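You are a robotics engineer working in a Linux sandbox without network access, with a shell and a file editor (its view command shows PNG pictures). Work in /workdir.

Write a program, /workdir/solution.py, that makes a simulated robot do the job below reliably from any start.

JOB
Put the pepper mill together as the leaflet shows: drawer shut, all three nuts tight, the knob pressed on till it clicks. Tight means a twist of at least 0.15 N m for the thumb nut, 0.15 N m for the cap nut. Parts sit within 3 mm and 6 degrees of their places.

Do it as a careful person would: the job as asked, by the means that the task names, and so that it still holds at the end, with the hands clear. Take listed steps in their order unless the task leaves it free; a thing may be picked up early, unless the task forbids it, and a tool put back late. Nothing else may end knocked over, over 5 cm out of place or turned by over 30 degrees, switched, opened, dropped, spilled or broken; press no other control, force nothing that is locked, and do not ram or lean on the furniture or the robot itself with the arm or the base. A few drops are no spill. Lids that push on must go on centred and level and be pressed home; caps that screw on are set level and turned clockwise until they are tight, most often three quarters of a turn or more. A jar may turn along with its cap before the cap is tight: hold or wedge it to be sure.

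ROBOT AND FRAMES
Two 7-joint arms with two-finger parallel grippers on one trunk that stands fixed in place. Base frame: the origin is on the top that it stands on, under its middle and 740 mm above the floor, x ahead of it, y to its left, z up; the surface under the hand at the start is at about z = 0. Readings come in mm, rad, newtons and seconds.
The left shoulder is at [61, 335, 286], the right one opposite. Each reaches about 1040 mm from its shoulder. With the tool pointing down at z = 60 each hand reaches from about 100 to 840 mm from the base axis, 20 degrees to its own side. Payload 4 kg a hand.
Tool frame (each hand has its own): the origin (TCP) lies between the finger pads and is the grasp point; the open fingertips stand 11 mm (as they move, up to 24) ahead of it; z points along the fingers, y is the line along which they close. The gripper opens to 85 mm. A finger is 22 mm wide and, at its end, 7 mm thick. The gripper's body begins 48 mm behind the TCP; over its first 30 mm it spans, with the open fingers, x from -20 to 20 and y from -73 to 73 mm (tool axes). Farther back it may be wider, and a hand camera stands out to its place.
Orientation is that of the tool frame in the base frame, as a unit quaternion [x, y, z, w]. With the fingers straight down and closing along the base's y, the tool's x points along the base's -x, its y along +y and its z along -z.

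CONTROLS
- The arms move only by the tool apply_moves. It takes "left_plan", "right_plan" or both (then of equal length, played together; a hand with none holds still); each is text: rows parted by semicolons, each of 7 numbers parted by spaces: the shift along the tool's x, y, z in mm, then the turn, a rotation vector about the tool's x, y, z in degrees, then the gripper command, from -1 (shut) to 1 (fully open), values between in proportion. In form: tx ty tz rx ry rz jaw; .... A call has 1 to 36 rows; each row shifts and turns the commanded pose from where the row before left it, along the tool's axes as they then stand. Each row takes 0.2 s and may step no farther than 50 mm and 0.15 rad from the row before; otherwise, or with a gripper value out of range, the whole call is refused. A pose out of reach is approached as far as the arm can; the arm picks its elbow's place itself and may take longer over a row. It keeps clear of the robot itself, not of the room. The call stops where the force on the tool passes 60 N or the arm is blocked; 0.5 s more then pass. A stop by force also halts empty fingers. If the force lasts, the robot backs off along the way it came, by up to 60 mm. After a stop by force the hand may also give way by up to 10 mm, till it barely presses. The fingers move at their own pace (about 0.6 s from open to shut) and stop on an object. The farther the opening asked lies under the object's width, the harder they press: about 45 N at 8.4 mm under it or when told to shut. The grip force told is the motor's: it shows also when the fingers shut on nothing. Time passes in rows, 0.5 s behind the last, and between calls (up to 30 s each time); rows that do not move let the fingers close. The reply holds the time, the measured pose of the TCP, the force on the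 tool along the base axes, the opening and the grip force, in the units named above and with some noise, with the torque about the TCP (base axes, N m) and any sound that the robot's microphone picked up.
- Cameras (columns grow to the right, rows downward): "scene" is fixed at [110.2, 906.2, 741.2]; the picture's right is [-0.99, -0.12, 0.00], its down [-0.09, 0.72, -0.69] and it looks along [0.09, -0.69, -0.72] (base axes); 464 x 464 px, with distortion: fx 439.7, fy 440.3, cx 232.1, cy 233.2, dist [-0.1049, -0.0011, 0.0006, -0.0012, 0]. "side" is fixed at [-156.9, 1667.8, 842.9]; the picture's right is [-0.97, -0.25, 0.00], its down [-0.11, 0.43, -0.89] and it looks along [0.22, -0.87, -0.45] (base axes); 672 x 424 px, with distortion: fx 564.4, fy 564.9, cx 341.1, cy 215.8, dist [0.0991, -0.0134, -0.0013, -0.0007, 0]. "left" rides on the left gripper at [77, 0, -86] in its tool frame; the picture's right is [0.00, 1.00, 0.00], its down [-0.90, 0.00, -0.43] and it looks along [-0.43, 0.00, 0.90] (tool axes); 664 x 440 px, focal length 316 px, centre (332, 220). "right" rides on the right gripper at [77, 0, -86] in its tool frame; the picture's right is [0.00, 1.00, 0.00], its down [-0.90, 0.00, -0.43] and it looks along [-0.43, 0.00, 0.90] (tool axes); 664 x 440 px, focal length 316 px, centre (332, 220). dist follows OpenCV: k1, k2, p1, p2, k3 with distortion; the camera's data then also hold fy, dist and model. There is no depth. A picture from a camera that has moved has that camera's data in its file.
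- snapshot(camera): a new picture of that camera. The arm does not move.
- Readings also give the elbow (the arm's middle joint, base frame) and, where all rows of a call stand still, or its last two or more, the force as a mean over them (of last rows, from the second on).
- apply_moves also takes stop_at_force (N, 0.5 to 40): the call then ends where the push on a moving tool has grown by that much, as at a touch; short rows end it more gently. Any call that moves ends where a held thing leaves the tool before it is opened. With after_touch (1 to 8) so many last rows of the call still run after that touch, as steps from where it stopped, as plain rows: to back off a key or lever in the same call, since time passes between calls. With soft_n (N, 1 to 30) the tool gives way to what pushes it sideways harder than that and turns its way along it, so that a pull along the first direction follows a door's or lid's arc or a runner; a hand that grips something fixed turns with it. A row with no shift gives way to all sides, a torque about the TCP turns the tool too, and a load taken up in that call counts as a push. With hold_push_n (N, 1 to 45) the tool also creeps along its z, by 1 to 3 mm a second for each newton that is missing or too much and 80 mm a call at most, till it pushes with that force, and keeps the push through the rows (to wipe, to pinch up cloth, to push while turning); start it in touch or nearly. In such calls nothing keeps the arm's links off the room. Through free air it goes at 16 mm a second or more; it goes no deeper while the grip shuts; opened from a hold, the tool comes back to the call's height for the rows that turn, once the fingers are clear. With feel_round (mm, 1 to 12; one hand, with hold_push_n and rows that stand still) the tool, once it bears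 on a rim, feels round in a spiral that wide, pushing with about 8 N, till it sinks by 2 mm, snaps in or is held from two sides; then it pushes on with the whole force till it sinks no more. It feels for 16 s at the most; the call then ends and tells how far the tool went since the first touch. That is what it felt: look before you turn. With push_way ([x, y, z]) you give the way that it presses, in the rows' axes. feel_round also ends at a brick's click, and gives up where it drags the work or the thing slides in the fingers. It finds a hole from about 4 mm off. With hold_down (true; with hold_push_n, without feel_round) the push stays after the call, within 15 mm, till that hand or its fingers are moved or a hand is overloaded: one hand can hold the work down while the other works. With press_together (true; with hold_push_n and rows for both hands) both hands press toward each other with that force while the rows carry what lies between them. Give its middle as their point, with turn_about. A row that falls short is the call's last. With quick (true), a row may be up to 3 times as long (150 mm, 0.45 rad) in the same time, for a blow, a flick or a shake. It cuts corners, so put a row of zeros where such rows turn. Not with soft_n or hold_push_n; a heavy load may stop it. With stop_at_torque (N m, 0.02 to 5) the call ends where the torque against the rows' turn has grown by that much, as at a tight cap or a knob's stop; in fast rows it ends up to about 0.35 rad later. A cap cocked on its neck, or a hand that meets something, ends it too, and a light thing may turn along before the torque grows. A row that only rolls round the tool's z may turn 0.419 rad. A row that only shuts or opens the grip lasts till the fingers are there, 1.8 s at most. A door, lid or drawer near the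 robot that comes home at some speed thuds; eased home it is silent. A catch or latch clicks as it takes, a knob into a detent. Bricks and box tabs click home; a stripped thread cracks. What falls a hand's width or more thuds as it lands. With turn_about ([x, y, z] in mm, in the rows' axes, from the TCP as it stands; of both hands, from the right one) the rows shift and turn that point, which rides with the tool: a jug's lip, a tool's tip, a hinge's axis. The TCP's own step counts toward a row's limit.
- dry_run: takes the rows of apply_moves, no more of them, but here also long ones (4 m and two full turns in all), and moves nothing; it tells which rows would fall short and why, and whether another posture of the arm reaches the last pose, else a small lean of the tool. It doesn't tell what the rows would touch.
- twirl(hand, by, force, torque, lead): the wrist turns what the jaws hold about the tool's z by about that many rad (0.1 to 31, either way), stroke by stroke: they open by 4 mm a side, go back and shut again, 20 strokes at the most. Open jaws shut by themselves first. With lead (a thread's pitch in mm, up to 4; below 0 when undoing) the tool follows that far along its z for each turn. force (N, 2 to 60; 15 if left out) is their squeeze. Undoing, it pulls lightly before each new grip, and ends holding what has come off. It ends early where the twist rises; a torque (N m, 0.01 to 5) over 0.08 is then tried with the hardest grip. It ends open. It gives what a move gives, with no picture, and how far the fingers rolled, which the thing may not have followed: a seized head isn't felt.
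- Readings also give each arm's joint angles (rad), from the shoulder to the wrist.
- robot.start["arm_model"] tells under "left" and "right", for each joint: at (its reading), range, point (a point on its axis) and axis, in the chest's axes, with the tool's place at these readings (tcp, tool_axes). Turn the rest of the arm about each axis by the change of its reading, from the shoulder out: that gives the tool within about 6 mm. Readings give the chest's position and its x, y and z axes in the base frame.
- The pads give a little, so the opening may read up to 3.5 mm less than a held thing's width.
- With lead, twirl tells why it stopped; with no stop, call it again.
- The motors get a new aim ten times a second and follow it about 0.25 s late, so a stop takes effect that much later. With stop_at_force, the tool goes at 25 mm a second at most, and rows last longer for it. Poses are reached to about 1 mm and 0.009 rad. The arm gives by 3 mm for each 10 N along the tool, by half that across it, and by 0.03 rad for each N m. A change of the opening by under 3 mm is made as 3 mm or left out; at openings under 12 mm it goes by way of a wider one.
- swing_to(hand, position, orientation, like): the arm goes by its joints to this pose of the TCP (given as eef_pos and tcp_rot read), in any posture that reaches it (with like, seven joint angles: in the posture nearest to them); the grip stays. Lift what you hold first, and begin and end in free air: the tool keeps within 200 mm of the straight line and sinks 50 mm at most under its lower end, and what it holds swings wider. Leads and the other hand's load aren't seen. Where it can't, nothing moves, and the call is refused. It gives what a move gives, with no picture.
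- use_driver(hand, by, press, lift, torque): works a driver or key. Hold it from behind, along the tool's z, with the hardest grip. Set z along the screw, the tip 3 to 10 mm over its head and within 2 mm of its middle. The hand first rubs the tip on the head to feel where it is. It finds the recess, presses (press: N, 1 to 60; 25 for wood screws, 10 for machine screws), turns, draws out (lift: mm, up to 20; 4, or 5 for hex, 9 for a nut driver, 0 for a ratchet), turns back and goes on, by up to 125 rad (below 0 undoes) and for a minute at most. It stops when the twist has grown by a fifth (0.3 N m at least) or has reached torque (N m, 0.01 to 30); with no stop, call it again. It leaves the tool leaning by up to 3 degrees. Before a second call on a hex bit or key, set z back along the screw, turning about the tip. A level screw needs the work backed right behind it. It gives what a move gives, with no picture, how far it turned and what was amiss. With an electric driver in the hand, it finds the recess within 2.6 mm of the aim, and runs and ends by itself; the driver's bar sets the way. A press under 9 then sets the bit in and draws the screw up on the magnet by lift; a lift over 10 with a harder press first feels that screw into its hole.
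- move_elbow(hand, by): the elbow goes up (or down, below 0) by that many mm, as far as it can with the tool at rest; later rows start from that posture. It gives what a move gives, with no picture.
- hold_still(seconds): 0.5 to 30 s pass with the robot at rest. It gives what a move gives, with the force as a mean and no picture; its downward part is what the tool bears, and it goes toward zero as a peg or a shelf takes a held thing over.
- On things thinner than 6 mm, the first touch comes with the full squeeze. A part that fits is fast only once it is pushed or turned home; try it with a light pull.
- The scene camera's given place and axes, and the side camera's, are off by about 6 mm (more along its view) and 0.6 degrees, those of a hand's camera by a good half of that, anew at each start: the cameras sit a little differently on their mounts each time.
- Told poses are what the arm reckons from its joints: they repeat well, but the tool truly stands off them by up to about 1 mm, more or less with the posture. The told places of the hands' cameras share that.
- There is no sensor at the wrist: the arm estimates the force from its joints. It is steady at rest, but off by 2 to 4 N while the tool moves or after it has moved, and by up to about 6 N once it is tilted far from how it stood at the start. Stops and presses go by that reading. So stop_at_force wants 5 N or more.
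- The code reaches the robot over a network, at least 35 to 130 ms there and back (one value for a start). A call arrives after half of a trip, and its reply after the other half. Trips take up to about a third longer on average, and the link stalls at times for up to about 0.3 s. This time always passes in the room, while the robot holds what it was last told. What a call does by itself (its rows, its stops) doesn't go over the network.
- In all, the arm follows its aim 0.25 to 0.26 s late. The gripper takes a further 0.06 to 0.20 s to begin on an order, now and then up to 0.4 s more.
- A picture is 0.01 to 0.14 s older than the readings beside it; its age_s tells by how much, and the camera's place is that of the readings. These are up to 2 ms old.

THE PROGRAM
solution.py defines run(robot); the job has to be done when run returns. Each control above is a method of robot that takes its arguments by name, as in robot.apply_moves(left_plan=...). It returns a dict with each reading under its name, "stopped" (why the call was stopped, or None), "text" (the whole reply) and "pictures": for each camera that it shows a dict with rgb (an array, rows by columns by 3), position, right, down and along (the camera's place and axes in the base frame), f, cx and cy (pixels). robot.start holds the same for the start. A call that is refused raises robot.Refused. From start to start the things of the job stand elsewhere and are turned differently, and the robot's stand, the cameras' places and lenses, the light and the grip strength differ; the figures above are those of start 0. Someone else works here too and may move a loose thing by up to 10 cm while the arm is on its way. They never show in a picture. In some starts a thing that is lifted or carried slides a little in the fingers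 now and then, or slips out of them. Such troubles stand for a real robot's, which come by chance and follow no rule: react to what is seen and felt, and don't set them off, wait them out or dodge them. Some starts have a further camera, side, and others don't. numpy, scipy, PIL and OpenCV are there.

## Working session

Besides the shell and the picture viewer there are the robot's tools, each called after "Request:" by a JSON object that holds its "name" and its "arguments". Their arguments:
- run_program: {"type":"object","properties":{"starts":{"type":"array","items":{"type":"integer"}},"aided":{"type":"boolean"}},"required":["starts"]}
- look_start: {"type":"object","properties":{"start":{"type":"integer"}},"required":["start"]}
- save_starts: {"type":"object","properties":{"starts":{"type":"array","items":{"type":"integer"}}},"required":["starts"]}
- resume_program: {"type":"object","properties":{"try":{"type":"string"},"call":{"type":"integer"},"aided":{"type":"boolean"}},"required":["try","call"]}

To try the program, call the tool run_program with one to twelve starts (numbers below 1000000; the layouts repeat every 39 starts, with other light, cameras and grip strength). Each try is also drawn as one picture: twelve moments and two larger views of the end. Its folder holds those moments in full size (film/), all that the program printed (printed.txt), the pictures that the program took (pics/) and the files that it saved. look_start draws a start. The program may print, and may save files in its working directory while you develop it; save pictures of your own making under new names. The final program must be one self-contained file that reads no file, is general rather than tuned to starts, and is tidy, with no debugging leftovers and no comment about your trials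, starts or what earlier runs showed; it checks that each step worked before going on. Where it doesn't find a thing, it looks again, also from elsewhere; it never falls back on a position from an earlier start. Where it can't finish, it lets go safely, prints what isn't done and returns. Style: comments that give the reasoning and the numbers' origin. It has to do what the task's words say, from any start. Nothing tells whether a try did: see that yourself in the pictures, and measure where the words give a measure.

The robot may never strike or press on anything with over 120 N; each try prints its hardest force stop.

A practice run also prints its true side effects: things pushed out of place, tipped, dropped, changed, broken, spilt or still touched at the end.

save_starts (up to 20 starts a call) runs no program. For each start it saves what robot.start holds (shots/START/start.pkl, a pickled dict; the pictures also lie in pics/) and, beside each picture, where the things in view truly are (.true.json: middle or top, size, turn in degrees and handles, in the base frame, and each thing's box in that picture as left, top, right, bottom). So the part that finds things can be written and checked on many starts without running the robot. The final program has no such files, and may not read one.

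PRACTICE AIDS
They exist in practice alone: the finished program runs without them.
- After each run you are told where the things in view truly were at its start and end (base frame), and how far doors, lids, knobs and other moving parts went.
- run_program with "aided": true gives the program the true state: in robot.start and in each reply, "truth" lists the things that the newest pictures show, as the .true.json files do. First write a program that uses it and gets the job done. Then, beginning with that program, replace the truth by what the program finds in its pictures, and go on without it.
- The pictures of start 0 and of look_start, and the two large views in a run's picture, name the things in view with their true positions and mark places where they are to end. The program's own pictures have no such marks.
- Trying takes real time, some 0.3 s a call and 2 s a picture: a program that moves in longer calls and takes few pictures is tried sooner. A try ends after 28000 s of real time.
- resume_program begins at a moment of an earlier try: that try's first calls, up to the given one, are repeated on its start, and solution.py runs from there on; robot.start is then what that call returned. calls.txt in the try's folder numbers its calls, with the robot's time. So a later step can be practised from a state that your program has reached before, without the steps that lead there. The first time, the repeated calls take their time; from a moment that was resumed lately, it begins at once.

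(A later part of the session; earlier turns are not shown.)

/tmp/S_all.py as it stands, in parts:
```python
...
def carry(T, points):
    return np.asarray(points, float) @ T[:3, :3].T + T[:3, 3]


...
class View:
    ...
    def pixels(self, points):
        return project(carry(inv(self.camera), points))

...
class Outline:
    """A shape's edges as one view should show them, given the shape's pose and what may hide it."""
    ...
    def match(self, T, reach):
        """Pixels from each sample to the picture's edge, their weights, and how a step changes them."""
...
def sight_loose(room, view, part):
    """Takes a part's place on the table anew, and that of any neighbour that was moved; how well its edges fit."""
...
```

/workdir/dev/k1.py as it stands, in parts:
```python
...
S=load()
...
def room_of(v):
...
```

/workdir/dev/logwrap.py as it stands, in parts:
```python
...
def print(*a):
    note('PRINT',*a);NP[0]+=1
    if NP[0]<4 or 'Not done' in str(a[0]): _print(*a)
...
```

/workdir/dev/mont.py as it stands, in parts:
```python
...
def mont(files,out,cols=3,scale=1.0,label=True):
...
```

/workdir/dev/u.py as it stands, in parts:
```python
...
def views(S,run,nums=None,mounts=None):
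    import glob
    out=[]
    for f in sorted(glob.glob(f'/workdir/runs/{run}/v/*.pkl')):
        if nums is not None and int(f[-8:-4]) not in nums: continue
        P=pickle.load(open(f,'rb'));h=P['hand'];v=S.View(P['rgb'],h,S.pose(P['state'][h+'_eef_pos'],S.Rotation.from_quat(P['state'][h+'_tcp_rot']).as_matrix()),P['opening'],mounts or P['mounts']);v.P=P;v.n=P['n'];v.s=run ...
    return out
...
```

```bash
cd /workdir; cat src/80_steps.py
```

```text
# ----------------------------------------------------------------------------
# Where the mill is built, and how the two hands share it
# ----------------------------------------------------------------------------

DRAWER_OUT = 106.0  # mm from home at which the drawer's back is just clear of the case's foot
CAGE = 26.0         # an opening that leaves the crank's 20 mm end a little play


def drawer_at(room, out, up):
    return room.case.pose @ shift(0, -out, up) @ room.parts["drawer"].goal


def turning_grip(hand, part, T):
    """The tool's pose round a nut. Strokes go half a turn clockwise, so the wrist starts wound the other way."""
    yaw = heading(T[:3, 3] - hand.arm.shoulder) + 75
    return tool_down(T[:3, 3] + part.tips * Z, yaw) @ shift(z=-tip_ahead(part.holds[0].width))


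def sweep(hand, part):
    """The postures of an arm that rolls its hand all round over a nut's place; None if it can't."""
    Q, usable = hand.arm.solve(turning_grip(hand, part, hand.room.case.pose @ part.goal), spare=0.06)
    Q = np.repeat(Q, 25, 0)
    Q[:, 6] = np.linspace(-3, 3, 25)
    mill = [hand.room.case, *hand.room.fitted()]
    return Q if usable[0] and hand.room.clearance(hand, Q, gripper_balls(34), mill).min() > 5 else None


def turners(room, nut):
    """The hands that can turn a nut, the better first. Turning swings the elbow some 200 mm to either side."""
    ranked = []
    for hand in room.hands:
        Q = sweep(hand, nut)
        if Q is not None:
            points = hand.arm.chain(Q[:1])[0][0]
            wall, reach = from_leaflet(points[3], room.leaflet), norm(points[6, :2] - points[0, :2])
            if wall > 250:
                ranked.append((max(350 - wall, 0) + abs(reach - 450) / 2, hand.name, hand))
    return [hand for *_, hand in sorted(ranked)]


def crank_plan(room, first=0.0):
    """Who turns the cap nut, the crank's heading on the case meanwhile, and the other tool's pose on the crank."""
    cap, crank = room.parts["cap nut"], room.parts["crank"]
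    grips = [shift(CRANK_REACH) @ turn(Z, aside) @ tool_down((-4, 0, -2), 180, tilt) @ shift(z=-tip_ahead(CAGE))
             for tilt in (80, 72, 88) for aside in (0, 20, -20)]
    ways = list(itertools.product(first + np.arange(-180, 180, 15), grips))
    tools = np.array([room.case.pose @ crank.goal @ turn(Z, yaw) @ grip for yaw, grip in ways])
    for turner in turners(room, cap):
        holder, balls = room.other(turner), gripper_balls(CAGE + 20)
        rated = [holder.rate(tools @ shift(z=-back), balls, [room.case, *room.fitted()]) for back in (0, NEAR)]
        centres, radii = holder.arm.balls(rated[0][0], gripper_balls(CAGE))
        apart = (from_balls(centres, *turner.arm.balls(sweep(turner, cap), gripper_balls(34))) - radii).min(1)
        gap = np.min([apart, rated[0][1], rated[1][1]], 0)
        cost = [abs(yaw - first) + 30 * (yaw != first) for yaw, _ in ways] + 3 * np.maximum(15 - gap, 0)
        if gap.max() > 4:
            return turner, *ways[np.where(gap > 4, cost, np.inf).argmin()]
    return None


def in_the_way(room, T):
    """The loose parts in the drawer's lane before that pose of the case, or too close to be taken once it is there."""
    parts = []
    for part in room.resting([room.case]):
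        points = carry(inv(T) @ part.pose, part.shape.sparse)
        if (part.name != "drawer" and from_box(points, *LANE).min() < 12
                or T is not room.case.pose and from_box(points, *FOOT).min() < (45 if part.symmetry else 25)):
            parts.append(part)
    return parts


def workable(room, T):
    """Whether every step can be done with the case in that pose."""
    case, drawer = room.case, room.parts["drawer"]
    grasp = fitting_grasps(drawer)[0]
    if room.from_furniture(carry(T, block((-55, 0, 55), (-196, -130, -62, 0, 62), (10, 60)))).min() < 20:
        return False
    with room.supposing({case: T, **dict.fromkeys(in_the_way(room, T))}):
        tools = [drawer_at(room, out, up) @ grasp.tool for out, up in ((DRAWER_OUT, 0), (0, 0), (-DRAWER_OUT, 132))]
        return (any(np.isfinite(reach_in(hand, drawer, tools, grasp.width, [case])).all() for hand in room.hands)
                and all(turners(room, room.parts[f"thumb nut {k}"]) for k in (1, 2)) and crank_plan(room) is not None)


def berths(room):
    """Poses of the case in which the mill can be built, from the least work to get it there to the most."""
    here = room.case.pose
    places = np.r_[[here[:3, 3]], block(np.arange(150, 520, 30), np.arange(-240, 241, 30), [0])]
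    stretch = np.max([np.abs(norm(places[:, :2] - hand.arm.shoulder[:2]) - 480) for hand in room.hands], 0)
    free = room.from_furniture(places)
    usable = (stretch < 195) & (free > 85) & (from_table_edge(room, places) > 50)
    cramped = np.maximum(stretch - 150, 0) / 12 + np.maximum(120 - free, 0) / 20
    options = [(cramped[0] + 4 * len(in_the_way(room, here)), here)] if stretch[0] < 205 else []
    for k, yaw in itertools.product(np.flatnonzero(usable), range(-180, 180, 30)):
        T = standing(*places[k, :2], yaw_of(here) + yaw)
        work = 8 + cramped[k] + norm(places[k] - here[:3, 3]) / 100 + abs(yaw) / 90 + 4 * len(in_the_way(room, T))
        options.append((work + room.whim(1)[0] / 4, T))
    return (T for _, T in sorted(options, key=lambda option: option[0]) if workable(room, T))


def case_carrier(room, T):
    """A hand and a grip that can take the case where it stands and set it down in that pose."""
    with room.supposing(dict.fromkeys(in_the_way(room, T))):
        for hand, grasp, _ in ranked_grasps(room, room.case):
            if np.isfinite(reach_in(hand, room.case, [T @ grasp.tool], grasp.width)[0]):
                return hand, grasp
    return None


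def make_room(room):
    """Brings the case to where both hands can work on it, if it isn't there, and clears the drawer's lane."""
    for _ in range(10):
        if room.berth is None or np.abs(room.berth - room.case.pose)[:3].sum() < 20 \
                and abs(yaw_of(inv(room.berth) @ room.case.pose)) < 10:
            room.berth = next((T for T in berths(room) if T is room.case.pose or case_carrier(room, T)), None)
        if room.berth is None:
            break
        parts = in_the_way(room, room.berth)
        if parts:
            restage(room, parts[room.chance.integers(len(parts))])
        elif room.berth is room.case.pose:
            return
        else:
            T, room.berth = room.berth, None
            carrier = case_carrier(room, T)
            if carrier:
                take(room, carrier[0], room.case, carrier[1])
                put_down(room, carrier[0], T)
    raise Trouble("no place where the drawer can go into the case")


# ----------------------------------------------------------------------------
# The leaflet's steps. Each can be run again after a miss and goes on from where things stand.
# ----------------------------------------------------------------------------

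TWIST = 0.33  # N m: the 0.15 asked for, with a margin for the wrist's reading, which is off by up to 0.15

# Where to try next when a part catches on an edge: rings 0.7 mm apart, which is about the parts' play.
PECKS = [radius * np.array([np.cos(angle), np.sin(angle), 0])
         for radius, count in ((0.7, 5), (1.4, 8), (2.1, 8)) for angle in np.arange(count) * 2 * np.pi / count]


def sight_work(room, hand, place=None):
    """One picture shows both the case and the load, so that the camera's own error drops out between them."""
    view = hand.look(place)
    sits = sight_load(hand, view)
    sight_case(room, view)
    if not sits:
        raise Trouble(f"the {hand.load.name} has slid in the fingers")


def come_off(part, why):
    part.seat, part.found, part.unsure, part.done, part.wound = None, False, True, False, 0.0
    return Trouble(f"the {part.name} {why}")


def slide_drawer(room):
    drawer = room.parts["drawer"]
    if drawer.seat is None:
        make_room(room)
        hand = fetch(room, drawer, lambda held: [drawer_at(room, DRAWER_OUT, 0)])

        def at(out, up):
            return drawer_at(room, out, up) @ inv(hand.held)

        hand.go(at(-DRAWER_OUT, 132))  # from before the case its camera sees too little of it
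        sight_work(room, hand)
        hand.go(at(DRAWER_OUT, 75))
        # The opening is 7 mm higher than the drawer's body, but its front only just passes under the top.
        if not sight_load(hand, hand.look(at(DRAWER_OUT, 3.5))):
            raise Trouble("the drawer has slid in the fingers")
        hand.line(at(DRAWER_OUT - 3, 3.5))
        if not hand.line(at(60, 3.5), 3, stop_at_force=7):
            hand.line(at(DRAWER_OUT, 3.5), 10)
            room.case.unsure = True
            raise Trouble("the drawer has caught")
        hand.line(at(14, 0.3), 6)
        hand.line(at(-1, 0), 2)
        let_go(hand)
        room.set_seat(drawer, drawer.goal)
        hand.way_out, room.berth = hand.aim[:3, 3] + 60 * Z, None
    shut_drawer(room)


def shut_drawer(room):
    """Looks whether the drawer is home, and if it isn't, pushes it there by its knob."""
    drawer, mill = room.parts["drawer"], [room.case, *room.fitted()]
    grasp = fitting_grasps(drawer)[0]
    hand = min(room.hands, key=lambda h: reach_in(h, drawer, [drawer.pose @ grasp.tool], grasp.width, mill)[0])
    drawer.done = False
    for _ in range(3):
        hand.go(drawer.pose @ grasp.tool @ shift(z=-60))
        hand.fingers(60)
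        view = hand.look()
        sight_case(room, view)
        seat = sight_fitted(room, view, drawer, (0.3, 8, 0, 0, 0, 0),
                            [shift(y=-out) @ drawer.goal for out in range(0, 60, 3)])
        if seat is None:
            room.case.unsure = True
            raise come_off(drawer, "is not in the case")
        room.set_seat(drawer, seat)
        if drawer.goal[1, 3] - seat[1, 3] < 1.2:
            drawer.done = True
            return
        hand.fingers(grasp.width + SPARE)
        hand.line(drawer.pose @ grasp.tool @ shift(z=-55))
        hand.reach(drawer.pose @ grasp.tool, "the drawer's knob")
        hand.fingers(0)
        hand.line(drawer_at(room, -1.5, 0) @ grasp.tool, 2)
        hand.fingers(grasp.width + SPARE)
        room.set_seat(drawer, drawer.goal)
        hand.way_out = hand.aim[:3, 3] + 60 * Z
    raise Trouble("the drawer does not shut")


def lower(hand, goal, within, tries):
    """Lowers the load toward a pose by touch, trying beside where it catches; how high over it that ends."""
    part, centre, aside, lowest, pecks = hand.load, np.zeros(3), np.zeros(3), np.inf, None
    for count in range(tries):
        # The crank's square has 7 degrees of play, so its tries are also turned a little.
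        twist = 4 * ((count + 1) % 3 - 1) if part.name == "crank" else 0
        tool = pose(aside) @ goal @ turn(Z, twist) @ inv(hand.held)
        hand.line(shift(z=hand.aim[2, 3] - tool[2, 3] + (4 if count else -3)) @ tool)
        hand.line(shift(z=-3) @ tool, 1.2, stop_at_force=6)
        if within < hand.tool[2, 3] - tool[2, 3] < part.ledges[-1] - goal[2, 3] - 5:  # past all edges it only rubs
            hand.line(shift(z=-4) @ tool, 1.2, stop_at_force=12)
        height = hand.tool[2, 3] - tool[2, 3]
        if height < within:
            break
        if height < lowest - 0.5:  # on a chamfer or on the next edge: go on round here, first the same way
            onward = 0.3 * unit(aside - centre)
            lowest, centre, pecks = height, aside, itertools.cycle(sorted(PECKS, key=lambda peck: norm(peck - onward)))
        aside = centre + next(pecks)
    return height


def bring(room, part, seat, within=2.5):
    """Fetches a part and lowers it on the mill. seat() is its pose on the case, by the latest picture."""
    def goals(held):  # a round part is so turned that the fingers close across the line of the posts
        spins = [0] if part.symmetry == 360 else np.array([0, 180]) - (0 if part.symmetry else yaw_of(inv(held)))
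        return [room.case.pose @ seat() @ turn(Z, spin) for spin in spins]

    hand = fetch(room, part, goals)
    k = reach_in(hand, part, goals(hand.held) @ inv(hand.held), hand.gripped, [room.case, *room.fitted()]).argmin()

    def at(height):
        T = goals(hand.held)[k]
        return shift(z=height - T[2, 3]) @ T @ inv(hand.held)

    top = max(carry(p.pose, p.shape.hull)[:, 2].max() for p in [room.case, *room.fitted()])
    hand.go(at(top + 20))
    sight_work(room, hand)
    for tries in (8, 24):
        sight_work(room, hand, at(part.ledges[0] + 8))
        height = lower(hand, goals(hand.held)[k], within, tries)
        if height < within:
            return hand, height
        hand.line(shift(z=at(part.ledges[0] + 4)[2, 3] - hand.aim[2, 3]) @ hand.aim, 4)
    raise Trouble(f"the {part.name} catches {height:.0f} mm over its place")


def leave(room, hand, seat):
    """Lets go of a part on the mill and looks whether it stays as it should."""
    part = hand.load
    let_go(hand, 10)
    room.set_seat(part, seat)
    hand.back_out()
    view = hand.look()
    sight_case(room, view)
    # The crank's end hangs down. One picture tells a height only to about 2 mm; the next ledge is 9 mm up.
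    droops = (0, 8) if part.name == "crank" else (0,)
    seen = sight_fitted(room, view, part, (1, 1, 1.5, 2, 3, 3 * bool(part.symmetry)), [seat @ turn(Y, a) for a in droops])
    if seen is None or norm((inv(seat) @ seen)[:3, 3]) > 4.5 or lean(seen) > 8 + max(droops):
        raise come_off(part, "does not sit as it should")


def on_shaft(room, part, yaw=0.0):
    """A part's place on the case, centred on the shaft's top as that stands; the bridge must meet the posts too."""
    return standing(*room.parts["shaft"].seat[:2, 3] / (2 if part.name == "bridge" else 1), yaw, part.goal[2, 3])


def stack(room, name):
    """The parts that are simply set in or on: ring burr, shaft, hopper, bridge and spacer."""
    part = room.parts[name]

    def seat():
        return on_shaft(room, part) if SHAFT_TOP in part.ledges else part.goal

    if part.seat is None:
        leave(room, bring(room, part, seat)[0], seat())
    part.done = True


def start_nut(room, nut):
    def seat():
        return on_shaft(room, nut) if SHAFT_TOP in nut.ledges else nut.goal

    if nut.seat is None:
        hand, height = bring(room, nut, seat, RUN_DOWN + 1.6)
        leave(room, hand, shift(z=height) @ seat())


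def screw_down(room, hand, nut, tight=True):
    """Turns a nut down till it is tight, or else only till it is nearly on its seat."""
    whole, stopped = 2 * np.pi * RUN_DOWN, ""
    for _ in range(12):
        hand.go(turning_grip(hand, nut, nut.pose) @ shift(z=-30))
        hand.fingers(34)
        view, before = hand.look(), room.case.pose
        sight_case(room, view, nut.goal)
        seen = sight_fitted(room, view, nut, (0.4, 0.4, 3, 0, 0, 0))
        if seen is None:
            raise come_off(nut, "is not on its thread")
        # The twist is proven by the wrist's reading, by the whole mill turning along on the table (at about
        # 0.45 N m) or by the hardest grip slipping (at 0.3 to 0.4 N m). Even if the wrist doesn't feel that,
        # it must have slipped once the fingers have rolled four turns more than the thread is long.
        felt = "torque asked" in stopped or "too hard" in stopped or yaw_of(inv(before) @ room.case.pose) < -8
        nut.done = seen[2, 3] - nut.goal[2, 3] < 3 and nut.wound > whole + (-3 if felt else 25)
        to_run = whole + (4 if tight else -4.5) - nut.wound
        if nut.done or not tight and to_run < 1:
            return
        hand.reach(turning_grip(hand, nut, nut.pose), f"the {nut.name}")
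        # While the nut runs freely, a lighter grip drags the case about less.
        force, by = (30, min(to_run, 31)) if to_run > 1 else (60, 5.5)
        reply = hand.call("twirl", hand=hand.name, by=float(by), force=force, torque=TWIST, lead=1.0)
        hand.aim, hand.asked, stopped = hand.tool, hand.opening, reply["stopped"] or ""
        nut.wound += reply["fingers rolled"]
        left = max(whole - nut.wound, 0) / (2 * np.pi)
        room.set_seat(nut, shift(z=nut.goal[2, 3] + left - nut.seat[2, 3]) @ nut.seat)
    raise Trouble(f"the {nut.name} does not get tight")


def thumb_nuts(room):
    """The bridge rocks on the hopper's rim, so the first nut is only drawn tight when the second is down too."""
    first, second = room.parts["thumb nut 1"], room.parts["thumb nut 2"]
    for nut, tight in ((first, False), (second, True), (first, True)):
        if not nut.done:
            start_nut(room, nut)
            hands = turners(room, nut)
            if not hands:
                raise Trouble(f"no hand has room to turn the {nut.name}")
            screw_down(room, hands[0], nut, tight)


def set_square(room, hand, yaw):
    """Feels for the flats of the shaft's square and turns them to that heading on the case."""
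    def at(angle, back=0.0):
        place = carry(room.parts["shaft"].pose, (0, 0, SQUARE_FOOT + 2.5 - SHAFT_FOOT))
        return tool_down(place, angle) @ shift(z=-tip_ahead(8) - back)

    middle = angle = heading(room.case.pose[:3, 3] - hand.arm.shoulder)
    guesses, misfit = middle + np.arange(-45, 45), np.zeros(90)
    hand.go(at(angle, NEAR))
    hand.fingers(20)
    sight_case(room, hand.look())
    for _ in range(8):
        hand.reach(at(angle), "the shaft")
        hand.fingers(0)
        if hand.opening < 7.5:  # across the flats, within 4 degrees
            hand.line(at(angle + wrap(yaw_of(room.case.pose) + yaw - angle, 90)))
            return hand.fingers(20)
        off = np.radians(guesses - angle)
        misfit = misfit / 2 + (7 * (np.abs(np.cos(off)) + np.abs(np.sin(off))) - hand.opening) ** 2
        angle = guesses[misfit.argmin()]
        hand.fingers(20)
    raise Trouble("the flats of the shaft's square are not to be felt")


def planned(room, first=0.0):
    plan = crank_plan(room, first)
    if plan is None:
        raise Trouble("the hands have no room to hold the crank and turn the cap nut")
    return plan


def fit_crank(room):
    crank = room.parts["crank"]
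    if crank.seat is None:
        hand, yaw, _ = planned(room)
        set_square(room, hand, yaw)
        leave(room, bring(room, crank, lambda: on_shaft(room, crank, yaw))[0], on_shaft(room, crank, yaw))
    crank.done = True


def turn_crank(room, wanted):
    """Turns the crank by its hub to the heading wanted(present heading); returns the place of its pin on the case."""
    crank, hand = room.parts["crank"], planned(room)[0]
    pin = (CRANK_REACH, 0, crank.shape.high[2] - 2)
    for _ in range(7):
        view = look_down(room, hand, carry(crank.seat, pin))
        sight_crank(room, view)
        # Rolling by rows swings the elbow out, so the way is made in parts, each about the arm's own bearing.
        now, bearing = yaw_of(crank.seat), heading(crank.pose[:3, 3] - hand.arm.shoulder)
        by = np.clip(wrap(wanted(now) - now), -70, 70)
        if abs(by) < 2:
            return sight_tip(room, view, carry(crank.seat, pin))
        grasp = min(fitting_grasps(crank), key=lambda g: abs(wrap(yaw_of(crank.pose @ g.tool) + by / 2 - bearing)))
        hand.go(crank.pose @ grasp.tool @ shift(z=-NEAR - 10))
        hand.reach(crank.pose @ grasp.tool, "the crank")
        hand.fingers(grasp.width - 4)
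        room.set_seat(crank, crank_at(now + by))
        hand.line(crank.pose @ grasp.tool)
        hand.fingers(40)
    raise Trouble("the crank does not turn")


def fit_cap(room):
    """The shaft would turn along with the cap nut, so the other hand's fingers stand round the crank's end."""
    cap, crank = room.parts["cap nut"], room.parts["crank"]
    if cap.done:
        return
    if cap.seat is None:  # under the crank's weight the shaft has leant over
        top = sight_tip(room, look_down(room, planned(room)[0], SHAFT_TOP * Z), SQUARE_TOP * Z)
        room.set_seat(room.parts["shaft"], shift(*top[:2], SHAFT_FOOT))
        start_nut(room, cap)
    turn_crank(room, lambda now: planned(room, now)[1])
    turner, _, grip = planned(room, yaw_of(crank.seat))
    holder = room.other(turner)
    holder.go(crank.pose @ grip @ shift(z=-NEAR))
    holder.fingers(CAGE + 20)
    holder.reach(crank.pose @ grip, "the crank's end")
    holder.fingers(CAGE)
    holder.steadying = True
    try:
        screw_down(room, turner, cap)
    finally:
        holder.steadying = False
        holder.fingers(CAGE + 20)
        turner.park(holder.joints[None])
        holder.back_out()


def fit_knob(room):
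    """The crank is first laid along the bridge, as the leaflet draws it."""
    knob = room.parts["knob"]
    if knob.seat is None:
        seat, room.heard = shift(*turn_crank(room, lambda now: 0.0)[:2], SQUARE_TOP), ""
        hand, height = bring(room, knob, lambda: seat, 10)
        leave(room, hand, shift(z=height) @ seat)
    # Along the knob's sides the pads would slide, so the shut fingertips press on its top.
    for force in (28, 38):  # push fits take 24 N at the most
        if "snap" not in room.heard:
            hand = min(turners(room, room.parts["cap nut"]) or room.hands, key=lambda h: h.parked)
            top = np.r_[knob.pose[:2, 3], SQUARE_TOP + knob.shape.high[2]]
            tool = tool_down(top, heading(top - hand.arm.shoulder)) @ shift(z=-tip_ahead(0))
            hand.go(tool @ shift(z=-NEAR))
            hand.fingers(0)
            hand.line(tool @ shift(z=-12), 10)
            hand.line(tool @ shift(z=force / 2), 1, stop_at_force=force)  # the arm gives 3 mm for 10 N
            hand.back_out()
    if "snap" not in room.heard:
        raise Trouble("the knob has not clicked")
    room.set_seat(knob, shift(*knob.seat[:2, 3], SQUARE_TOP))
    knob.done = True
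```

```bash
cd /workdir; cat dev/fake.py; cat dev/fakelog.py; cat dev/k1.py; cat dev/u.py; cat dev/sum.sh dev/sec.sh dev/show.py
```

```text
# kinematic stand-in for the robot with a toy world, to catch plain errors before a real try
import sys,os,pickle,time,traceback,numpy as np
sys.path.insert(0,'/workdir/dev')
from u import *
S=load();
NM={'case':'mill case','drawer':'mill drawer','shaft':'burr shaft','bridge':'bridge bar','spacer':'spacer sleeve','knob':'wooden knob'}
class Fake:
    class Refused(Exception): pass
    def __init__(s,k,events=()):
        s.start=start(k);s.st=dict(s.start);s.st['stopped']=None;s.tr=truth(k);s.log=[];s.n=0;s.events=list(events);s.rng=np.random.default_rng(k)
        s.arm={h:S.Arm(s.start['arm_model'][h],np.array(s.start['chest position'])) for h in S.HANDS}
        s.room=S.Room(s);s.W={};s.hold={h:None for h in S.HANDS};s.snaps=0;s.worst=(99,)
        for p in s.room.parts.values():
            t=[t for t in s.tr if t['name']==NM.get(p.name,p.name.rstrip(' 12'))][p.name.endswith('2')]
            s.W[p]=S.standing(*t['centre'][:2],t['yaw'])@S.shift(*-p.shape.middle[:2])
        t=[t for t in s.tr if t['name']=='leaflet'][0];s.leaflet=S.standing(*t['centre'][:2],t['yaw']+90)@S.shift(-96.5)
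        s.Tt={h:S.pose(s.st[h+'_eef_pos'],S.Rotation.from_quat(s.st[h+'_tcp_rot']).as_matrix()) for h in S.HANDS}
    def set(s,h,T,dt,q=None):
        s.st=dict(s.st);s.Tt[h]=T;s.st[h+'_eef_pos']=T[:3,3].round(1).tolist();s.st[h+'_tcp_rot']=S.Rotation.from_matrix(T[:3,:3]).as_quat()
        if q is None:
            q=np.array(s.st[h+'_joint angles'],float)
            for i in range(3):
                P,A,N=(c[0] for c in s.arm[h].chain(q[None]));J=np.c_[np.cross(A,N[:3,3]-P),300*A].T
                q=q+np.linalg.pinv(J)@np.r_[T[:3,3]-N[:3,3],300*S.Rotation.from_matrix(T[:3,:3]@N[:3,:3].T).as_rotvec()]
        s.st[h+'_joint angles']=q;s.st['time_s']+=dt;s.st['text']='';s.st['stopped']=None
        c,r=s.arm[h].balls(np.array(q)[None],S.gripper_balls(s.st[h+'_width']));g=(S.from_leaflet(c,s.leaflet)-r).min()
        if g<s.worst[0]: s.worst=(round(g),s.n)
        if s.hold[h]: s.W[s.hold[h][0]]=T@s.hold[h][1]
        return s.st
    def swing_to(s,hand,position,orientation,like):
        s.n+=1
        s.set(hand,S.pose(position,S.Rotation.from_quat(orientation).as_matrix()),.8+2.9*np.abs(np.array(like)-s.st[hand+'_joint angles']).max(),like)
        for e in s.events[:]:
            if e(s,hand): s.events.remove(e)
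        return s.st
    def apply_moves(s,**k):
        s.n+=1;h='left' if 'left_plan' in k else 'right';T=s.Tt[h];rows=[np.array(r.split(),float) for r in k[h+'_plan'].split(';')];s.st['time_s']+=.65
        for r in rows:
            assert S.norm(r[:3])<=50 and S.norm(r[3:6])<=8.6
            T=T@S.nudge(np.r_[r[:3],np.radians(r[3:6])]);s.set(h,T,.2)
            if s.hold[h] and 'stop_at_force' in k and r[2]>.5:
                p=s.hold[h][0];rel=S.inv(s.W[s.room.case])@s.W[p];z=p.goal[2,3]+6*('nut' in p.name) if S.norm(rel[:2,3])<72 and p.name!='case' else S.on_table(p,s.W[p])[2,3]
                if s.W[p][2,3]<=z: T=S.shift(z=z-s.W[p][2,3])@T;s.set(h,T,0);s.st['stopped']='force';break
        w=(r[6]+1)*42.5
        if k.get('stop_at_force',0)>20: s.st['text']='heard: snap'
        if s.hold[h] and w>s.st[h+'_width']+1:
            p=s.hold[h][0];s.hold[h]=None
            if S.carry(s.W[p],p.shape.hull)[:,2].min()<4 and 10<S.lean(s.W[p])<80 and not any(abs(r.tipped-S.lean(s.W[p]))<3 for r in p.rests): s.W[p]=S.standing(*s.W[p][:2,3],S.yaw_of(s.W[p]))
        if s.hold[h]: return s.st
        if w<s.st[h+'_width']-1 and (w<1 or abs(w-18)<.1):
            c=S.carry(T,(0,0,17));best=min(((S.norm(S.carry(s.W[p],o.point)-c)+(0 if o.across is None else 20-20*abs(T[:3,1]@s.W[p][:3,:3]@o.across)),o.width,p) for p in s.W for o in p.holds),key=lambda x:x[0])
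            sh=s.room.parts['shaft']
            if S.norm(S.carry(s.W[sh],(0,0,80))-c)<3 and s.room.parts['crank'].seat is None:
                a=np.radians(S.yaw_of(T)-S.yaw_of(s.W[sh]));best=(0,7*(abs(np.cos(a))+abs(np.sin(a))),sh)
            if best[0]<14: w=best[1];s.hold[h]=(best[2],S.inv(T)@s.W[best[2]]);s.log.append(best[2].name[:4]+h[0].upper()+(str(round(180-S.lean(T))) if S.lean(T)<175 else ''))
        s.st['time_s']+=.4*(abs(w-s.st[h+'_width'])>1);s.st[h+'_width']=w;return s.st
    def twirl(s,hand,by,**k):
        s.n+=1;p=min((p for p in s.W if 'nut' in p.name),key=lambda p:S.norm(s.W[p][:3,3]-s.Tt[hand][:3,3]))
        left=s.W[p][2,3]-p.goal[2,3];d=min(by/6.283,2.2,left);s.W[p]=S.shift(z=-d)@s.W[p];s.set(hand,S.shift(z=-d)@s.Tt[hand],27*d+5)
        s.st['stopped']='the twist at the wrist rose to the torque asked for' if d==left else None;s.st['fingers rolled']=d*6.283;s.st[hand+'_width']=33;return s.st
    def hold_still(s,seconds): return s.st
    def snapshot(s,camera):
        s.snaps+=1;return dict(pictures={camera:dict(rgb=np.zeros((44,66,3),np.uint8))})
F=[None]
def fit(shape,T,views,freedom,reaches=None,others=(),only=None,axes=None):
    f=F[0];p=min((p for p in f.W if p.shape is shape),key=lambda p:S.norm(f.W[p][:3,3]-T[:3,3]));W=f.W[p]
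    if p.symmetry==0: W=W@S.turn(S.Z,S.yaw_of(S.inv(W)@T))
    if p.symmetry==180 and abs(S.yaw_of(S.inv(W)@T))>90: W=W@S.turn(S.Z,180)
    return (W,.9) if S.norm(W[:3,3]-T[:3,3])<12 and abs(S.yaw_of(S.inv(W)@T))<12 else (T,.1)
def spot(room,view):
    f=F[0]
    for p in [p for p in room.parts.values() if p.seat is None and all(h.load is not p for h in room.hands)]:
        c=S.carry(f.W[p],p.shape.middle)[None];e=view.camera[:3,3]
        if view.shows(view.pixels(c))[0] and S.norm(c-e)[0]<620 and room.from_furniture(np.linspace(c[0],e,20)[1:]).min()>0 and (not p.found or S.norm(p.pose[:3,3]-f.W[p][:3,3])>5): p.pose,p.found,p.seen_from=f.W[p],True,400
    return []
def settle_case(room): S.look_aslant(room,room.case,S.yaw_of(room.case.pose)+np.add.outer([90,270],[-28,-12,12,28]).ravel());room.case.pose=F[0].W[room.case]
S.settle_case=settle_case;S.table_tone=lambda v:0
S.fit=fit;S.spot=spot;S.find_leaflet=lambda room,views:F[0].leaflet;S.fit_mount=lambda sh,T,v,r:(F[0].W[F[0].room.case],[1]*4)
def go(k,events=()):
    F[0]=f=Fake(k,events);t0=time.process_time();S.print=lambda *a:f.log.append('['+' '.join(map(str,a))+']')
    R=S.Room;S.Room=lambda r:f.room
    try: S.run(f)
    except Exception: traceback.print_exc()
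    S.Room=R;C=f.W[f.room.case]
    err=max(S.norm((S.inv(C@p.goal)@f.W[p])[:3,3]) for p in f.W)
    print(k,'err %.1f'%err,'t%d'%f.st['time_s'],'calls',f.n,'snaps',f.snaps,'cpu %d'%(time.process_time()-t0),'wall',f.worst,' '.join(f.log)[:700],flush=True);return f
if __name__=='__main__':
    for k in sys.argv[1:]: go(int(k))
# the logging build against the toy world
import sys,os;sys.path.insert(0,'/workdir/dev')
import fake;from fake import *
os.makedirs('/tmp/fl',exist_ok=True);os.chdir('/tmp/fl')
exec(''.join(open('/workdir/dev/'+f).read() for f in ['logwrap.py']+sys.argv[2:]),S.__dict__)
k=int(sys.argv[1]);R=S.Room;S.Room=S._Room;F[0]=f=Fake(k);S.Room=R
def mk(r): f.room.robot=r;return f.room
S._Room=mk;S.run(f);print(f.st['time_s'],[p.name for p in f.W if not p.done])
import sys,glob,os; sys.path.insert(0,'/workdir/dev')
from u import *
S=load()
class R: pass
def room_of(v):
    r=R();r.start=dict(start(0),**v.P['state']);room=S.Room(r);room.leaflet=v.P['leaflet'];room.mounts=v.mounts
    for n,(T,f,s) in v.P['parts'].items(): p=room.parts[n];p.pose,p.found,p.seat=T,f,s
    for h in room.hands:
        if h.name in v.P['loads']: n,H=v.P['loads'][h.name];h.load,h.held=room.parts[n],H
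    run=getattr(v,'s',None)
    if isinstance(run,str):
        if run not in TT:
            TT[run]={}
            for w in v9(S,run,lambda P:'first_look' in P['stack']):
                TT[run].setdefault(w.hand,S.table_tone(w))
                if len(TT[run])==2: break
        room.tables=TT[run]
    return room
TT={}
def allv(pat,keep):
    for d in sorted(glob.glob('/workdir/runs/%s_start*'%pat)): yield from v9(S,os.path.basename(d),keep)
if __name__=='__main__':
  ims=[];seen=set()
  for v in allv('011',lambda P:P['stack'][-1]=='sight_work' and P['target']=='knob'):
    k=v.s[9:]
    if k not in ('28','34','35','26','33','22') or (k,1) in seen: continue
    seen.add((k,int((k,0) in seen)))
    room=room_of(v);c=room.parts['crank']
    im=overlay(S,v,[(c.shape,c.pose)],size=330,pad=12);cv2.putText(im,f'{k}:{v.n}',(2,14),0,.5,(255,255,0),1);ims.append(im)
  mont(ims,'/workdir/pics/k.png',6,label=False)
import pickle,numpy as np,cv2,sys
sys.path.insert(0,'/workdir/dev')
from mont import mont
from lay import truth
np.set_printoptions(suppress=True,precision=2,linewidth=170)
def start(s): return pickle.load(open(f'/workdir/shots/{s}/start.pkl','rb'))
def proj(P,X):
    v=np.asarray(X,float)-P['position'];z=v@P['along'];x=v@P['right']/z;y=v@P['down']/z
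    if 'dist' in P:
        k=P['dist'];r=x*x+y*y;g=1+k[0]*r+k[1]*r*r;x,y=x*g,y*g
    return np.stack([P['cx']+P['f']*x,P['cy']+P.get('fy',P['f'])*y],-1)
def ray(P,u,v):
    x,y=(u-P['cx'])/P['f'],(v-P['cy'])/P['f']
    if 'dist' in P:
        x0,y0=x,y
        for i in range(5):
            r=x*x+y*y;g=1+P['dist'][0]*r+P['dist'][1]*r*r;x,y=x0/g,y0/g
    d=P['along']+x*P['right']+y*P['down'];return d/np.linalg.norm(d)
def tri(obs):
    A=np.zeros((3,3));b=np.zeros(3)
    for P,u,v in obs:
        d=ray(P,u,v);M=np.eye(3)-np.outer(d,d);A+=M;b+=M@P['position']
    return np.linalg.solve(A,b)
def load(pat='[0-9]*'):
    import glob,types
    m=types.ModuleType('S');src=''.join(open(f).read() for f in sorted(glob.glob('/workdir/src/'+pat+'.py')))
    open('/tmp/S_all.py','w').write(src);exec(compile(src,'/tmp/S_all.py','exec'),m.__dict__);return m
def overlay(S,v,items,z=3,pad=20,size=None,draw=True):
    pts=[v.pixels(S.carry(T,S.Outline(sh,T,v).points)) for sh,T in items];A=np.concatenate(pts+[np.clip(v.pixels(S.carry(items[0][1],items[0][0].middle))[None],10,[650,430])])
    lo=np.maximum(A.min(0)-pad,0).astype(int);hi=np.minimum(A.max(0)+pad,[664,440]).astype(int)
    if size: z=size/(hi-lo).max()
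    im=cv2.resize(v.rgb[lo[1]:hi[1],lo[0]:hi[0]],None,fx=z,fy=z,interpolation=cv2.INTER_CUBIC)
    im=(255*(im/255.)**.7).astype(np.uint8)
    if draw:
      for p in A[:-1]: cv2.circle(im,tuple((((p-lo+.5)*z-.5)*16).astype(int)),12,(0,255,0),-1,cv2.LINE_AA,4)
    return im
def views(S,run,nums=None,mounts=None):
    import glob
    out=[]
    for f in sorted(glob.glob(f'/workdir/runs/{run}/v/*.pkl')):
        if nums is not None and int(f[-8:-4]) not in nums: continue
        P=pickle.load(open(f,'rb'));h=P['hand'];v=S.View(P['rgb'],h,S.pose(P['state'][h+'_eef_pos'],S.Rotation.from_quat(P['state'][h+'_tcp_rot']).as_matrix()),P['opening'],mounts or P['mounts']);v.P=P;v.n=P['n'];v.s=run;out.append(v)
    return out
def six(T):
    from scipy.spatial.transform import Rotation
    return np.r_[T[:3,3],np.degrees(Rotation.from_matrix(T[:3,:3]).as_euler('xyz'))]
NM={'case':'mill case','drawer':'mill drawer','shaft':'burr shaft','bridge':'bridge bar','spacer':'spacer sleeve','knob':'wooden knob'}
def tname(p): return NM.get(p.name,p.name.rstrip(' 12'))
def tpose(S,t,p): return S.standing(*t['centre'][:2],t['yaw'],t['foot_top_z'][0])@S.shift(*-p.shape.middle[:2])
def sub(f,a,b):
    f='/workdir/'+f;s=open(f).read();assert a in s,(f,a);open(f,'w').write(s.replace(a,b))
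def redef(f,name,text):
    import re
    f='/workdir/'+f;s=open(f).read();m=re.search(r'^def '+name+r'\(.*?(?=^\S|\Z)',s[0:],re.S|re.M);i=m.start()
    j=re.search(r'\n\n\n\S|\Z',s[i:]).start()+i;open(f,'w').write(s[:i]+text.strip('\n')+(s[j:] or '\n'))
def v9(S,s,keep=None):
    import glob
    run=s if isinstance(s,str) else f'009_start{s}';m=pickle.load(open('/workdir/dev/mounts.pkl','rb')).get(run);out=[]
    for f in sorted(glob.glob(f'/workdir/runs/{run}/v/*.pkl')):
        P=pickle.load(open(f,'rb'))
        if keep and not keep(P): continue
        h=P['hand'];v=S.View(P['rgb'],h,S.pose(P['state'][h+'_eef_pos'],S.Rotation.from_quat(P['state'][h+'_tcp_rot']).as_matrix()),P['opening'],m or P['mounts']);v.P=P;v.n=P['n'];v.s=s;yield v
def shotviews(S,k):
    st=start(k);out=[];m={h:S.MOUNT.copy() for h in S.HANDS}
    for h in S.HANDS:
        v=S.View(st['pictures'][h]['rgb'],h,S.pose(st[h+'_eef_pos'],S.Rotation.from_quat(st[h+'_tcp_rot']).as_matrix()),st[h+'_width'],m);v.P=dict(truth=truth(k),state=st,loads={},stack=[],hand=h);v.n=0;v.s=k;out.append(v)
    return out
def true_leaflet(S,k):
    t=[t for t in truth(k%39) if t['name']=='leaflet'][0];return S.standing(*t['centre'][:2],t['yaw']+90)@S.shift(-96.5)
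#!/bin/bash
# sum.sh run : troubles of each start
for d in /workdir/runs/$(printf %03d $1)_start${2:-*}; do echo "== ${d##*start} $(grep -E '^[0-9]+ [0-9]+s' $d/log.txt | tail -1 | cut -d' ' -f1,2) $(grep ===== $d/log.txt | tail -1 | cut -c12-)"; awk '/^[0-9]/{n=$1} /PRINT|BAD|REFUSED|SETTLE|Error|DROP/{sub(/^ *# (PRINT )?/,""); print "  " n, $0} /heard/&&!/snap/{sub(/.*heard/,"heard"); print "  " n, substr($0,1,14)}' $d/log.txt | cut -c1-${W:-130} | head -${N:-8}; done
#!/bin/bash
# sec.sh run/start from to
r=$(printf "%03d" ${1%/*}); awk -v a="$2" -v b="$3" '$0~a{p=1} p&&$0~b{exit} p' /workdir/runs/${r}_start${1#*/}/log.txt | sed "s/{'stop_at_force': \([0-9]*\)}/F\1 /; s/stopped in row \([0-9]*\) ([a-z ]*): the force on the tool changed.*/STOP \1/; s/, / /g; s/ q3=[-0-9.]* q7=[-0-9.]*//" | cut -c1-${W:-190}
import sys; sys.path.insert(0,'/workdir/dev')
from u import *
S=load()
ims=[]
for a in sys.argv[1:]:
    run,ns=a.split(':'); r,s=run.split('/')
    for v in views(S,f'{int(r):03d}_start{s}',[int(n) for n in ns.split(',')]):
        im=v.rgb.copy();cv2.putText(im,f'{s}:{v.n}',(5,20),0,.6,(255,0,0),2);ims.append(im)
mont(ims,'/workdir/pics/show.png',2 if len(ims)<5 else 3)
```

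```bash
cd /workdir; cat dev/drops.py; python3 dev/drops.py '01[0-3]' | cut -c1-200 | head -50
```

```text
import glob,re,pickle,numpy as np,sys
for d in sorted(glob.glob('/workdir/runs/%s_start*'%sys.argv[1])):
    L=open(d+'/log.txt').read().split('\n');R=[];takes=0
    for i,l in enumerate(L):
        m=re.match(r'(\d+) (\d+)s (\w+) . (\{.*?\})?\[(.*?)\] .* w([\d.]+) ',l)
        if m:
            R.append((int(m[1]),int(m[2]),m[3],m[4],np.array(eval(m[5])),float(m[6])))
            takes+=bool(m[4] and "force': 10" in m[4])
        if 'slipped out' in l:
            j=max(k for k,r in enumerate(R) if r[3] and "force': 10" in r[3])
            fs=sorted(glob.glob(d+'/v/*.pkl'));c=None
            for f in [f for f in fs if int(f[-8:-4])<R[-1][0]][-1:]: c=pickle.load(open(f,'rb'))['parts']['case'][0][:2,3]
            print(d[14:].replace('_start','/'),re.search('the (.*) has',l)[1],'take',takes,'dt',R[-1][1]-R[j+1][1],'path %.0f'%sum(np.linalg.norm(a[4]-b[4]) for a,b in zip(R[j+1:],R[j+2:])),'z',R[-1][4][2],'from case %.0f'%np.linalg.norm(R[-1][4][:2]-c))
010/7 case take 1 dt 12 path 138 z 129.2 from case 60
010/7 ring burr take 5 dt 3 path 132 z 66.4 from case 149
011/24 cap nut take 28 dt 5 path 117 z 39.0 from case 233
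011/28 hopper take 5 dt 3 path 186 z 161.0 from case 92
011/30 spacer take 19 dt 5 path 244 z 240.5 from case 134
011/32 bridge take 10 dt 4 path 217 z 121.7 from case 156
011/32 cap nut take 24 dt 2 path 40 z 67.8 from case 259
013/32 hopper take 1 dt 2 path 40 z 82.3 from case 159
013/32 ring burr take 6 dt 5 path 214 z 66.6 from case 167
013/40 ring burr take 1 dt 4 path 284 z 72.5 from case 260
013/40 ring burr take 5 dt 3 path 115 z 114.5 from case 121
013/60 hopper take 4 dt 4 path 141 z 77.4 from case 229
```

```bash
cd /workdir; cat > dev/shares.py <<'E'
import glob,re,sys,collections,numpy as np
D=collections.defaultdict(list)
for d in sorted(glob.glob('/workdir/runs/%s_start*'%sys.argv[1])):
    n=0
    for l in open(d+'/log.txt'):
        if l[0].isdigit(): n=l.split()[0]
        k=d[14:].replace('_start','/')+':'+str(n)
        m=re.match(r' +# fitted (\D+?)(?: \d)? (\d\.\d+)',l)
        if m: D['fitted '+m[1]].append((float(m[2]),k))
        m=re.match(r' +# loose (\D+?)(?: \d)? \[(\d\.\d+)',l)
        if m: D['loose '+m[1]].append((float(m[2]),k))
        m=re.match(r' +# load (\D+?)(?: \d)? (True|False) (\d\.\d+) (\d\.\d+)',l)
        if m and m[2]=='True': D['load '+m[1]].append((float(m[3]),k+'(%s)'%m[4]))
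        m=re.match(r' +# case \[([\d., ]+)\]',l)
        if m: D['case'].append((max(eval('['+m[1]+']')),k))
for k in sorted(D):
    a=sorted(D[k]);print(k,len(a),'med %.2f'%np.median([x[0] for x in a]),' '.join('%.2f@%s'%x for x in a[:4]))
E
python3 dev/shares.py 013
```

```text
case 611 med 0.91 0.35@013/56:131 0.72@013/35:570 0.75@013/36:444 0.75@013/36:453
fitted bridge 11 med 0.93 0.83@013/45:263 0.90@013/60:237 0.92@013/36:205 0.93@013/37:211
fitted cap nut 62 med 0.94 0.61@013/45:514 0.74@013/36:429 0.76@013/45:506 0.78@013/47:501
fitted crank 10 med 0.87 0.71@013/36:376 0.76@013/37:451 0.77@013/45:449 0.86@013/34:465
fitted drawer 27 med 0.89 0.46@013/56:139 0.61@013/32:155 0.64@013/35:101 0.64@013/45:152
fitted hopper 12 med 0.97 0.80@013/40:236 0.89@013/60:212 0.93@013/37:186 0.94@013/39:191
fitted knob 10 med 0.92 0.87@013/32:603 0.87@013/36:515 0.89@013/39:628 0.91@013/35:558
fitted ring burr 12 med 0.89 0.81@013/37:138 0.83@013/45:187 0.86@013/36:131 0.86@013/60:102
fitted shaft 12 med 0.79 0.62@013/35:150 0.65@013/45:213 0.68@013/43:163 0.76@013/39:167
fitted spacer 10 med 0.84 0.74@013/34:433 0.79@013/36:343 0.80@013/43:460 0.83@013/60:384
fitted thumb nut 163 med 0.95 0.81@013/43:302 0.85@013/36:297 0.86@013/43:294 0.86@013/47:356
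load bridge 26 med 0.97 0.88@013/36:195(0.89) 0.90@013/36:198(0.9) 0.90@013/45:253(0.9) 0.93@013/45:256(0.92)
load cap nut 26 med 0.98 0.77@013/36:392(0.9) 0.84@013/37:468(0.86) 0.93@013/36:415(0.95) 0.93@013/60:440(0.93)
load case 5 med 0.87 0.81@013/39:66(0.82) 0.83@013/40:101(0.83) 0.87@013/36:59(0.87) 0.88@013/34:89(0.86)
load crank 22 med 0.83 0.66@013/45:443(0.81) 0.71@013/45:440(0.8) 0.72@013/35:395(0.76) 0.73@013/32:485(0.95)
load drawer 29 med 0.84 0.48@013/56:121(0.62) 0.52@013/56:116(0.63) 0.62@013/56:181(0.8) 0.73@013/43:98(0.85)
load hopper 28 med 0.88 0.59@013/36:171(0.82) 0.59@013/36:174(0.65) 0.67@013/60:175(0.8) 0.75@013/56:73(0.77)
load knob 27 med 0.82 0.64@013/36:506(0.68) 0.71@013/36:509(0.82) 0.71@013/60:542(0.83) 0.73@013/39:619(0.85)
load ring burr 29 med 0.93 0.68@013/45:79(0.73) 0.74@013/37:129(0.83) 0.74@013/45:178(0.89) 0.78@013/37:109(0.8)
load shaft 25 med 0.81 0.69@013/39:158(0.79) 0.69@013/45:204(0.66) 0.72@013/35:141(0.76) 0.72@013/35:144(0.77)
load spacer 20 med 0.87 0.68@013/36:336(0.76) 0.76@013/34:423(0.87) 0.76@013/36:333(0.8) 0.76@013/37:405(0.82)
load thumb nut 47 med 0.96 0.79@013/36:220(0.77) 0.84@013/60:306(0.85) 0.86@013/36:223(0.93) 0.88@013/60:309(0.9)
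loose bridge 34 med 0.96 0.88@013/56:315 0.91@013/37:190 0.91@013/39:195 0.91@013/60:216
loose cap nut 32 med 0.69 0.54@013/36:384 0.55@013/36:381 0.57@013/37:456 0.58@013/40:85
loose case 14 med 0.89 0.78@013/40:93 0.84@013/40:90 0.86@013/40:107 0.87@013/36:52
loose crank 25 med 0.92 0.83@013/43:479 0.84@013/45:433 0.84@013/45:51 0.84@013/45:64
loose drawer 34 med 0.83 0.57@013/43:91 0.63@013/45:114 0.67@013/37:69 0.69@013/32:116
loose hopper 46 med 0.90 0.57@013/47:166 0.59@013/60:168 0.63@013/60:181 0.64@013/56:59
loose knob 29 med 0.56 0.42@013/34:698 0.44@013/60:531 0.46@013/39:612 0.46@013/43:685
loose ring burr 48 med 0.84 0.70@013/37:118 0.74@013/40:47 0.75@013/32:176 0.75@013/45:72
loose shaft 26 med 0.81 0.59@013/56:252 0.63@013/56:249 0.65@013/36:135 0.70@013/43:146
loose spacer 20 med 0.95 0.88@013/36:325 0.92@013/37:395 0.92@013/43:439 0.93@013/35:354
loose thumb nut 53 med 0.92 0.02@013/34:319 0.74@013/39:297 0.75@013/37:262 0.75@013/43:307
```

```bash
cd /workdir/dev; cat > k5.py <<'E'
from k1 import *
ims=[]
for a in sys.argv[2:]:
    run,ns=a.split(':'); r,s=run.split('/')
    for v in views(S,f'{int(r):03d}_start{s}',[int(n) for n in ns.split(',')]):
        room=room_of(v);p=room.parts[sys.argv[1]]
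        try: sh=S.sight_loose(room,v,p)
        except S.Trouble as e: sh=-1
        o=S.Outline(p.shape,p.pose,v);miss,w,_,_=o.match(p.pose,2)
        px=v.pixels(S.carry(p.pose,o.points));lo=(px.min(0)-10).astype(int);hi=(px.max(0)+10).astype(int);z=330/(hi-lo).max()
        im=cv2.resize(v.rgb[lo[1]:hi[1],lo[0]:hi[0]],None,fx=z,fy=z,interpolation=cv2.INTER_CUBIC)
        for q,m,ww in zip(px,miss,w): cv2.circle(im,tuple((((q-lo+.5)*z-.5)*16).astype(int)),24,(0,255,0) if ww>.7 and abs(m)<1 else (255,0,0) if ww<=.7 else (0,0,255),-1,cv2.LINE_AA,4)
        cv2.putText(im,f'{s}:{v.n} {sh:.2f}',(2,14),0,.5,(255,255,0),1);ims.append(im)
mont(ims,'/workdir/pics/k.png',4,label=False)
E
python3 k5.py knob 13/34:698,701 13/60:531,534 13/39:612,609 13/43:685,688
```

```text
(no output)
```

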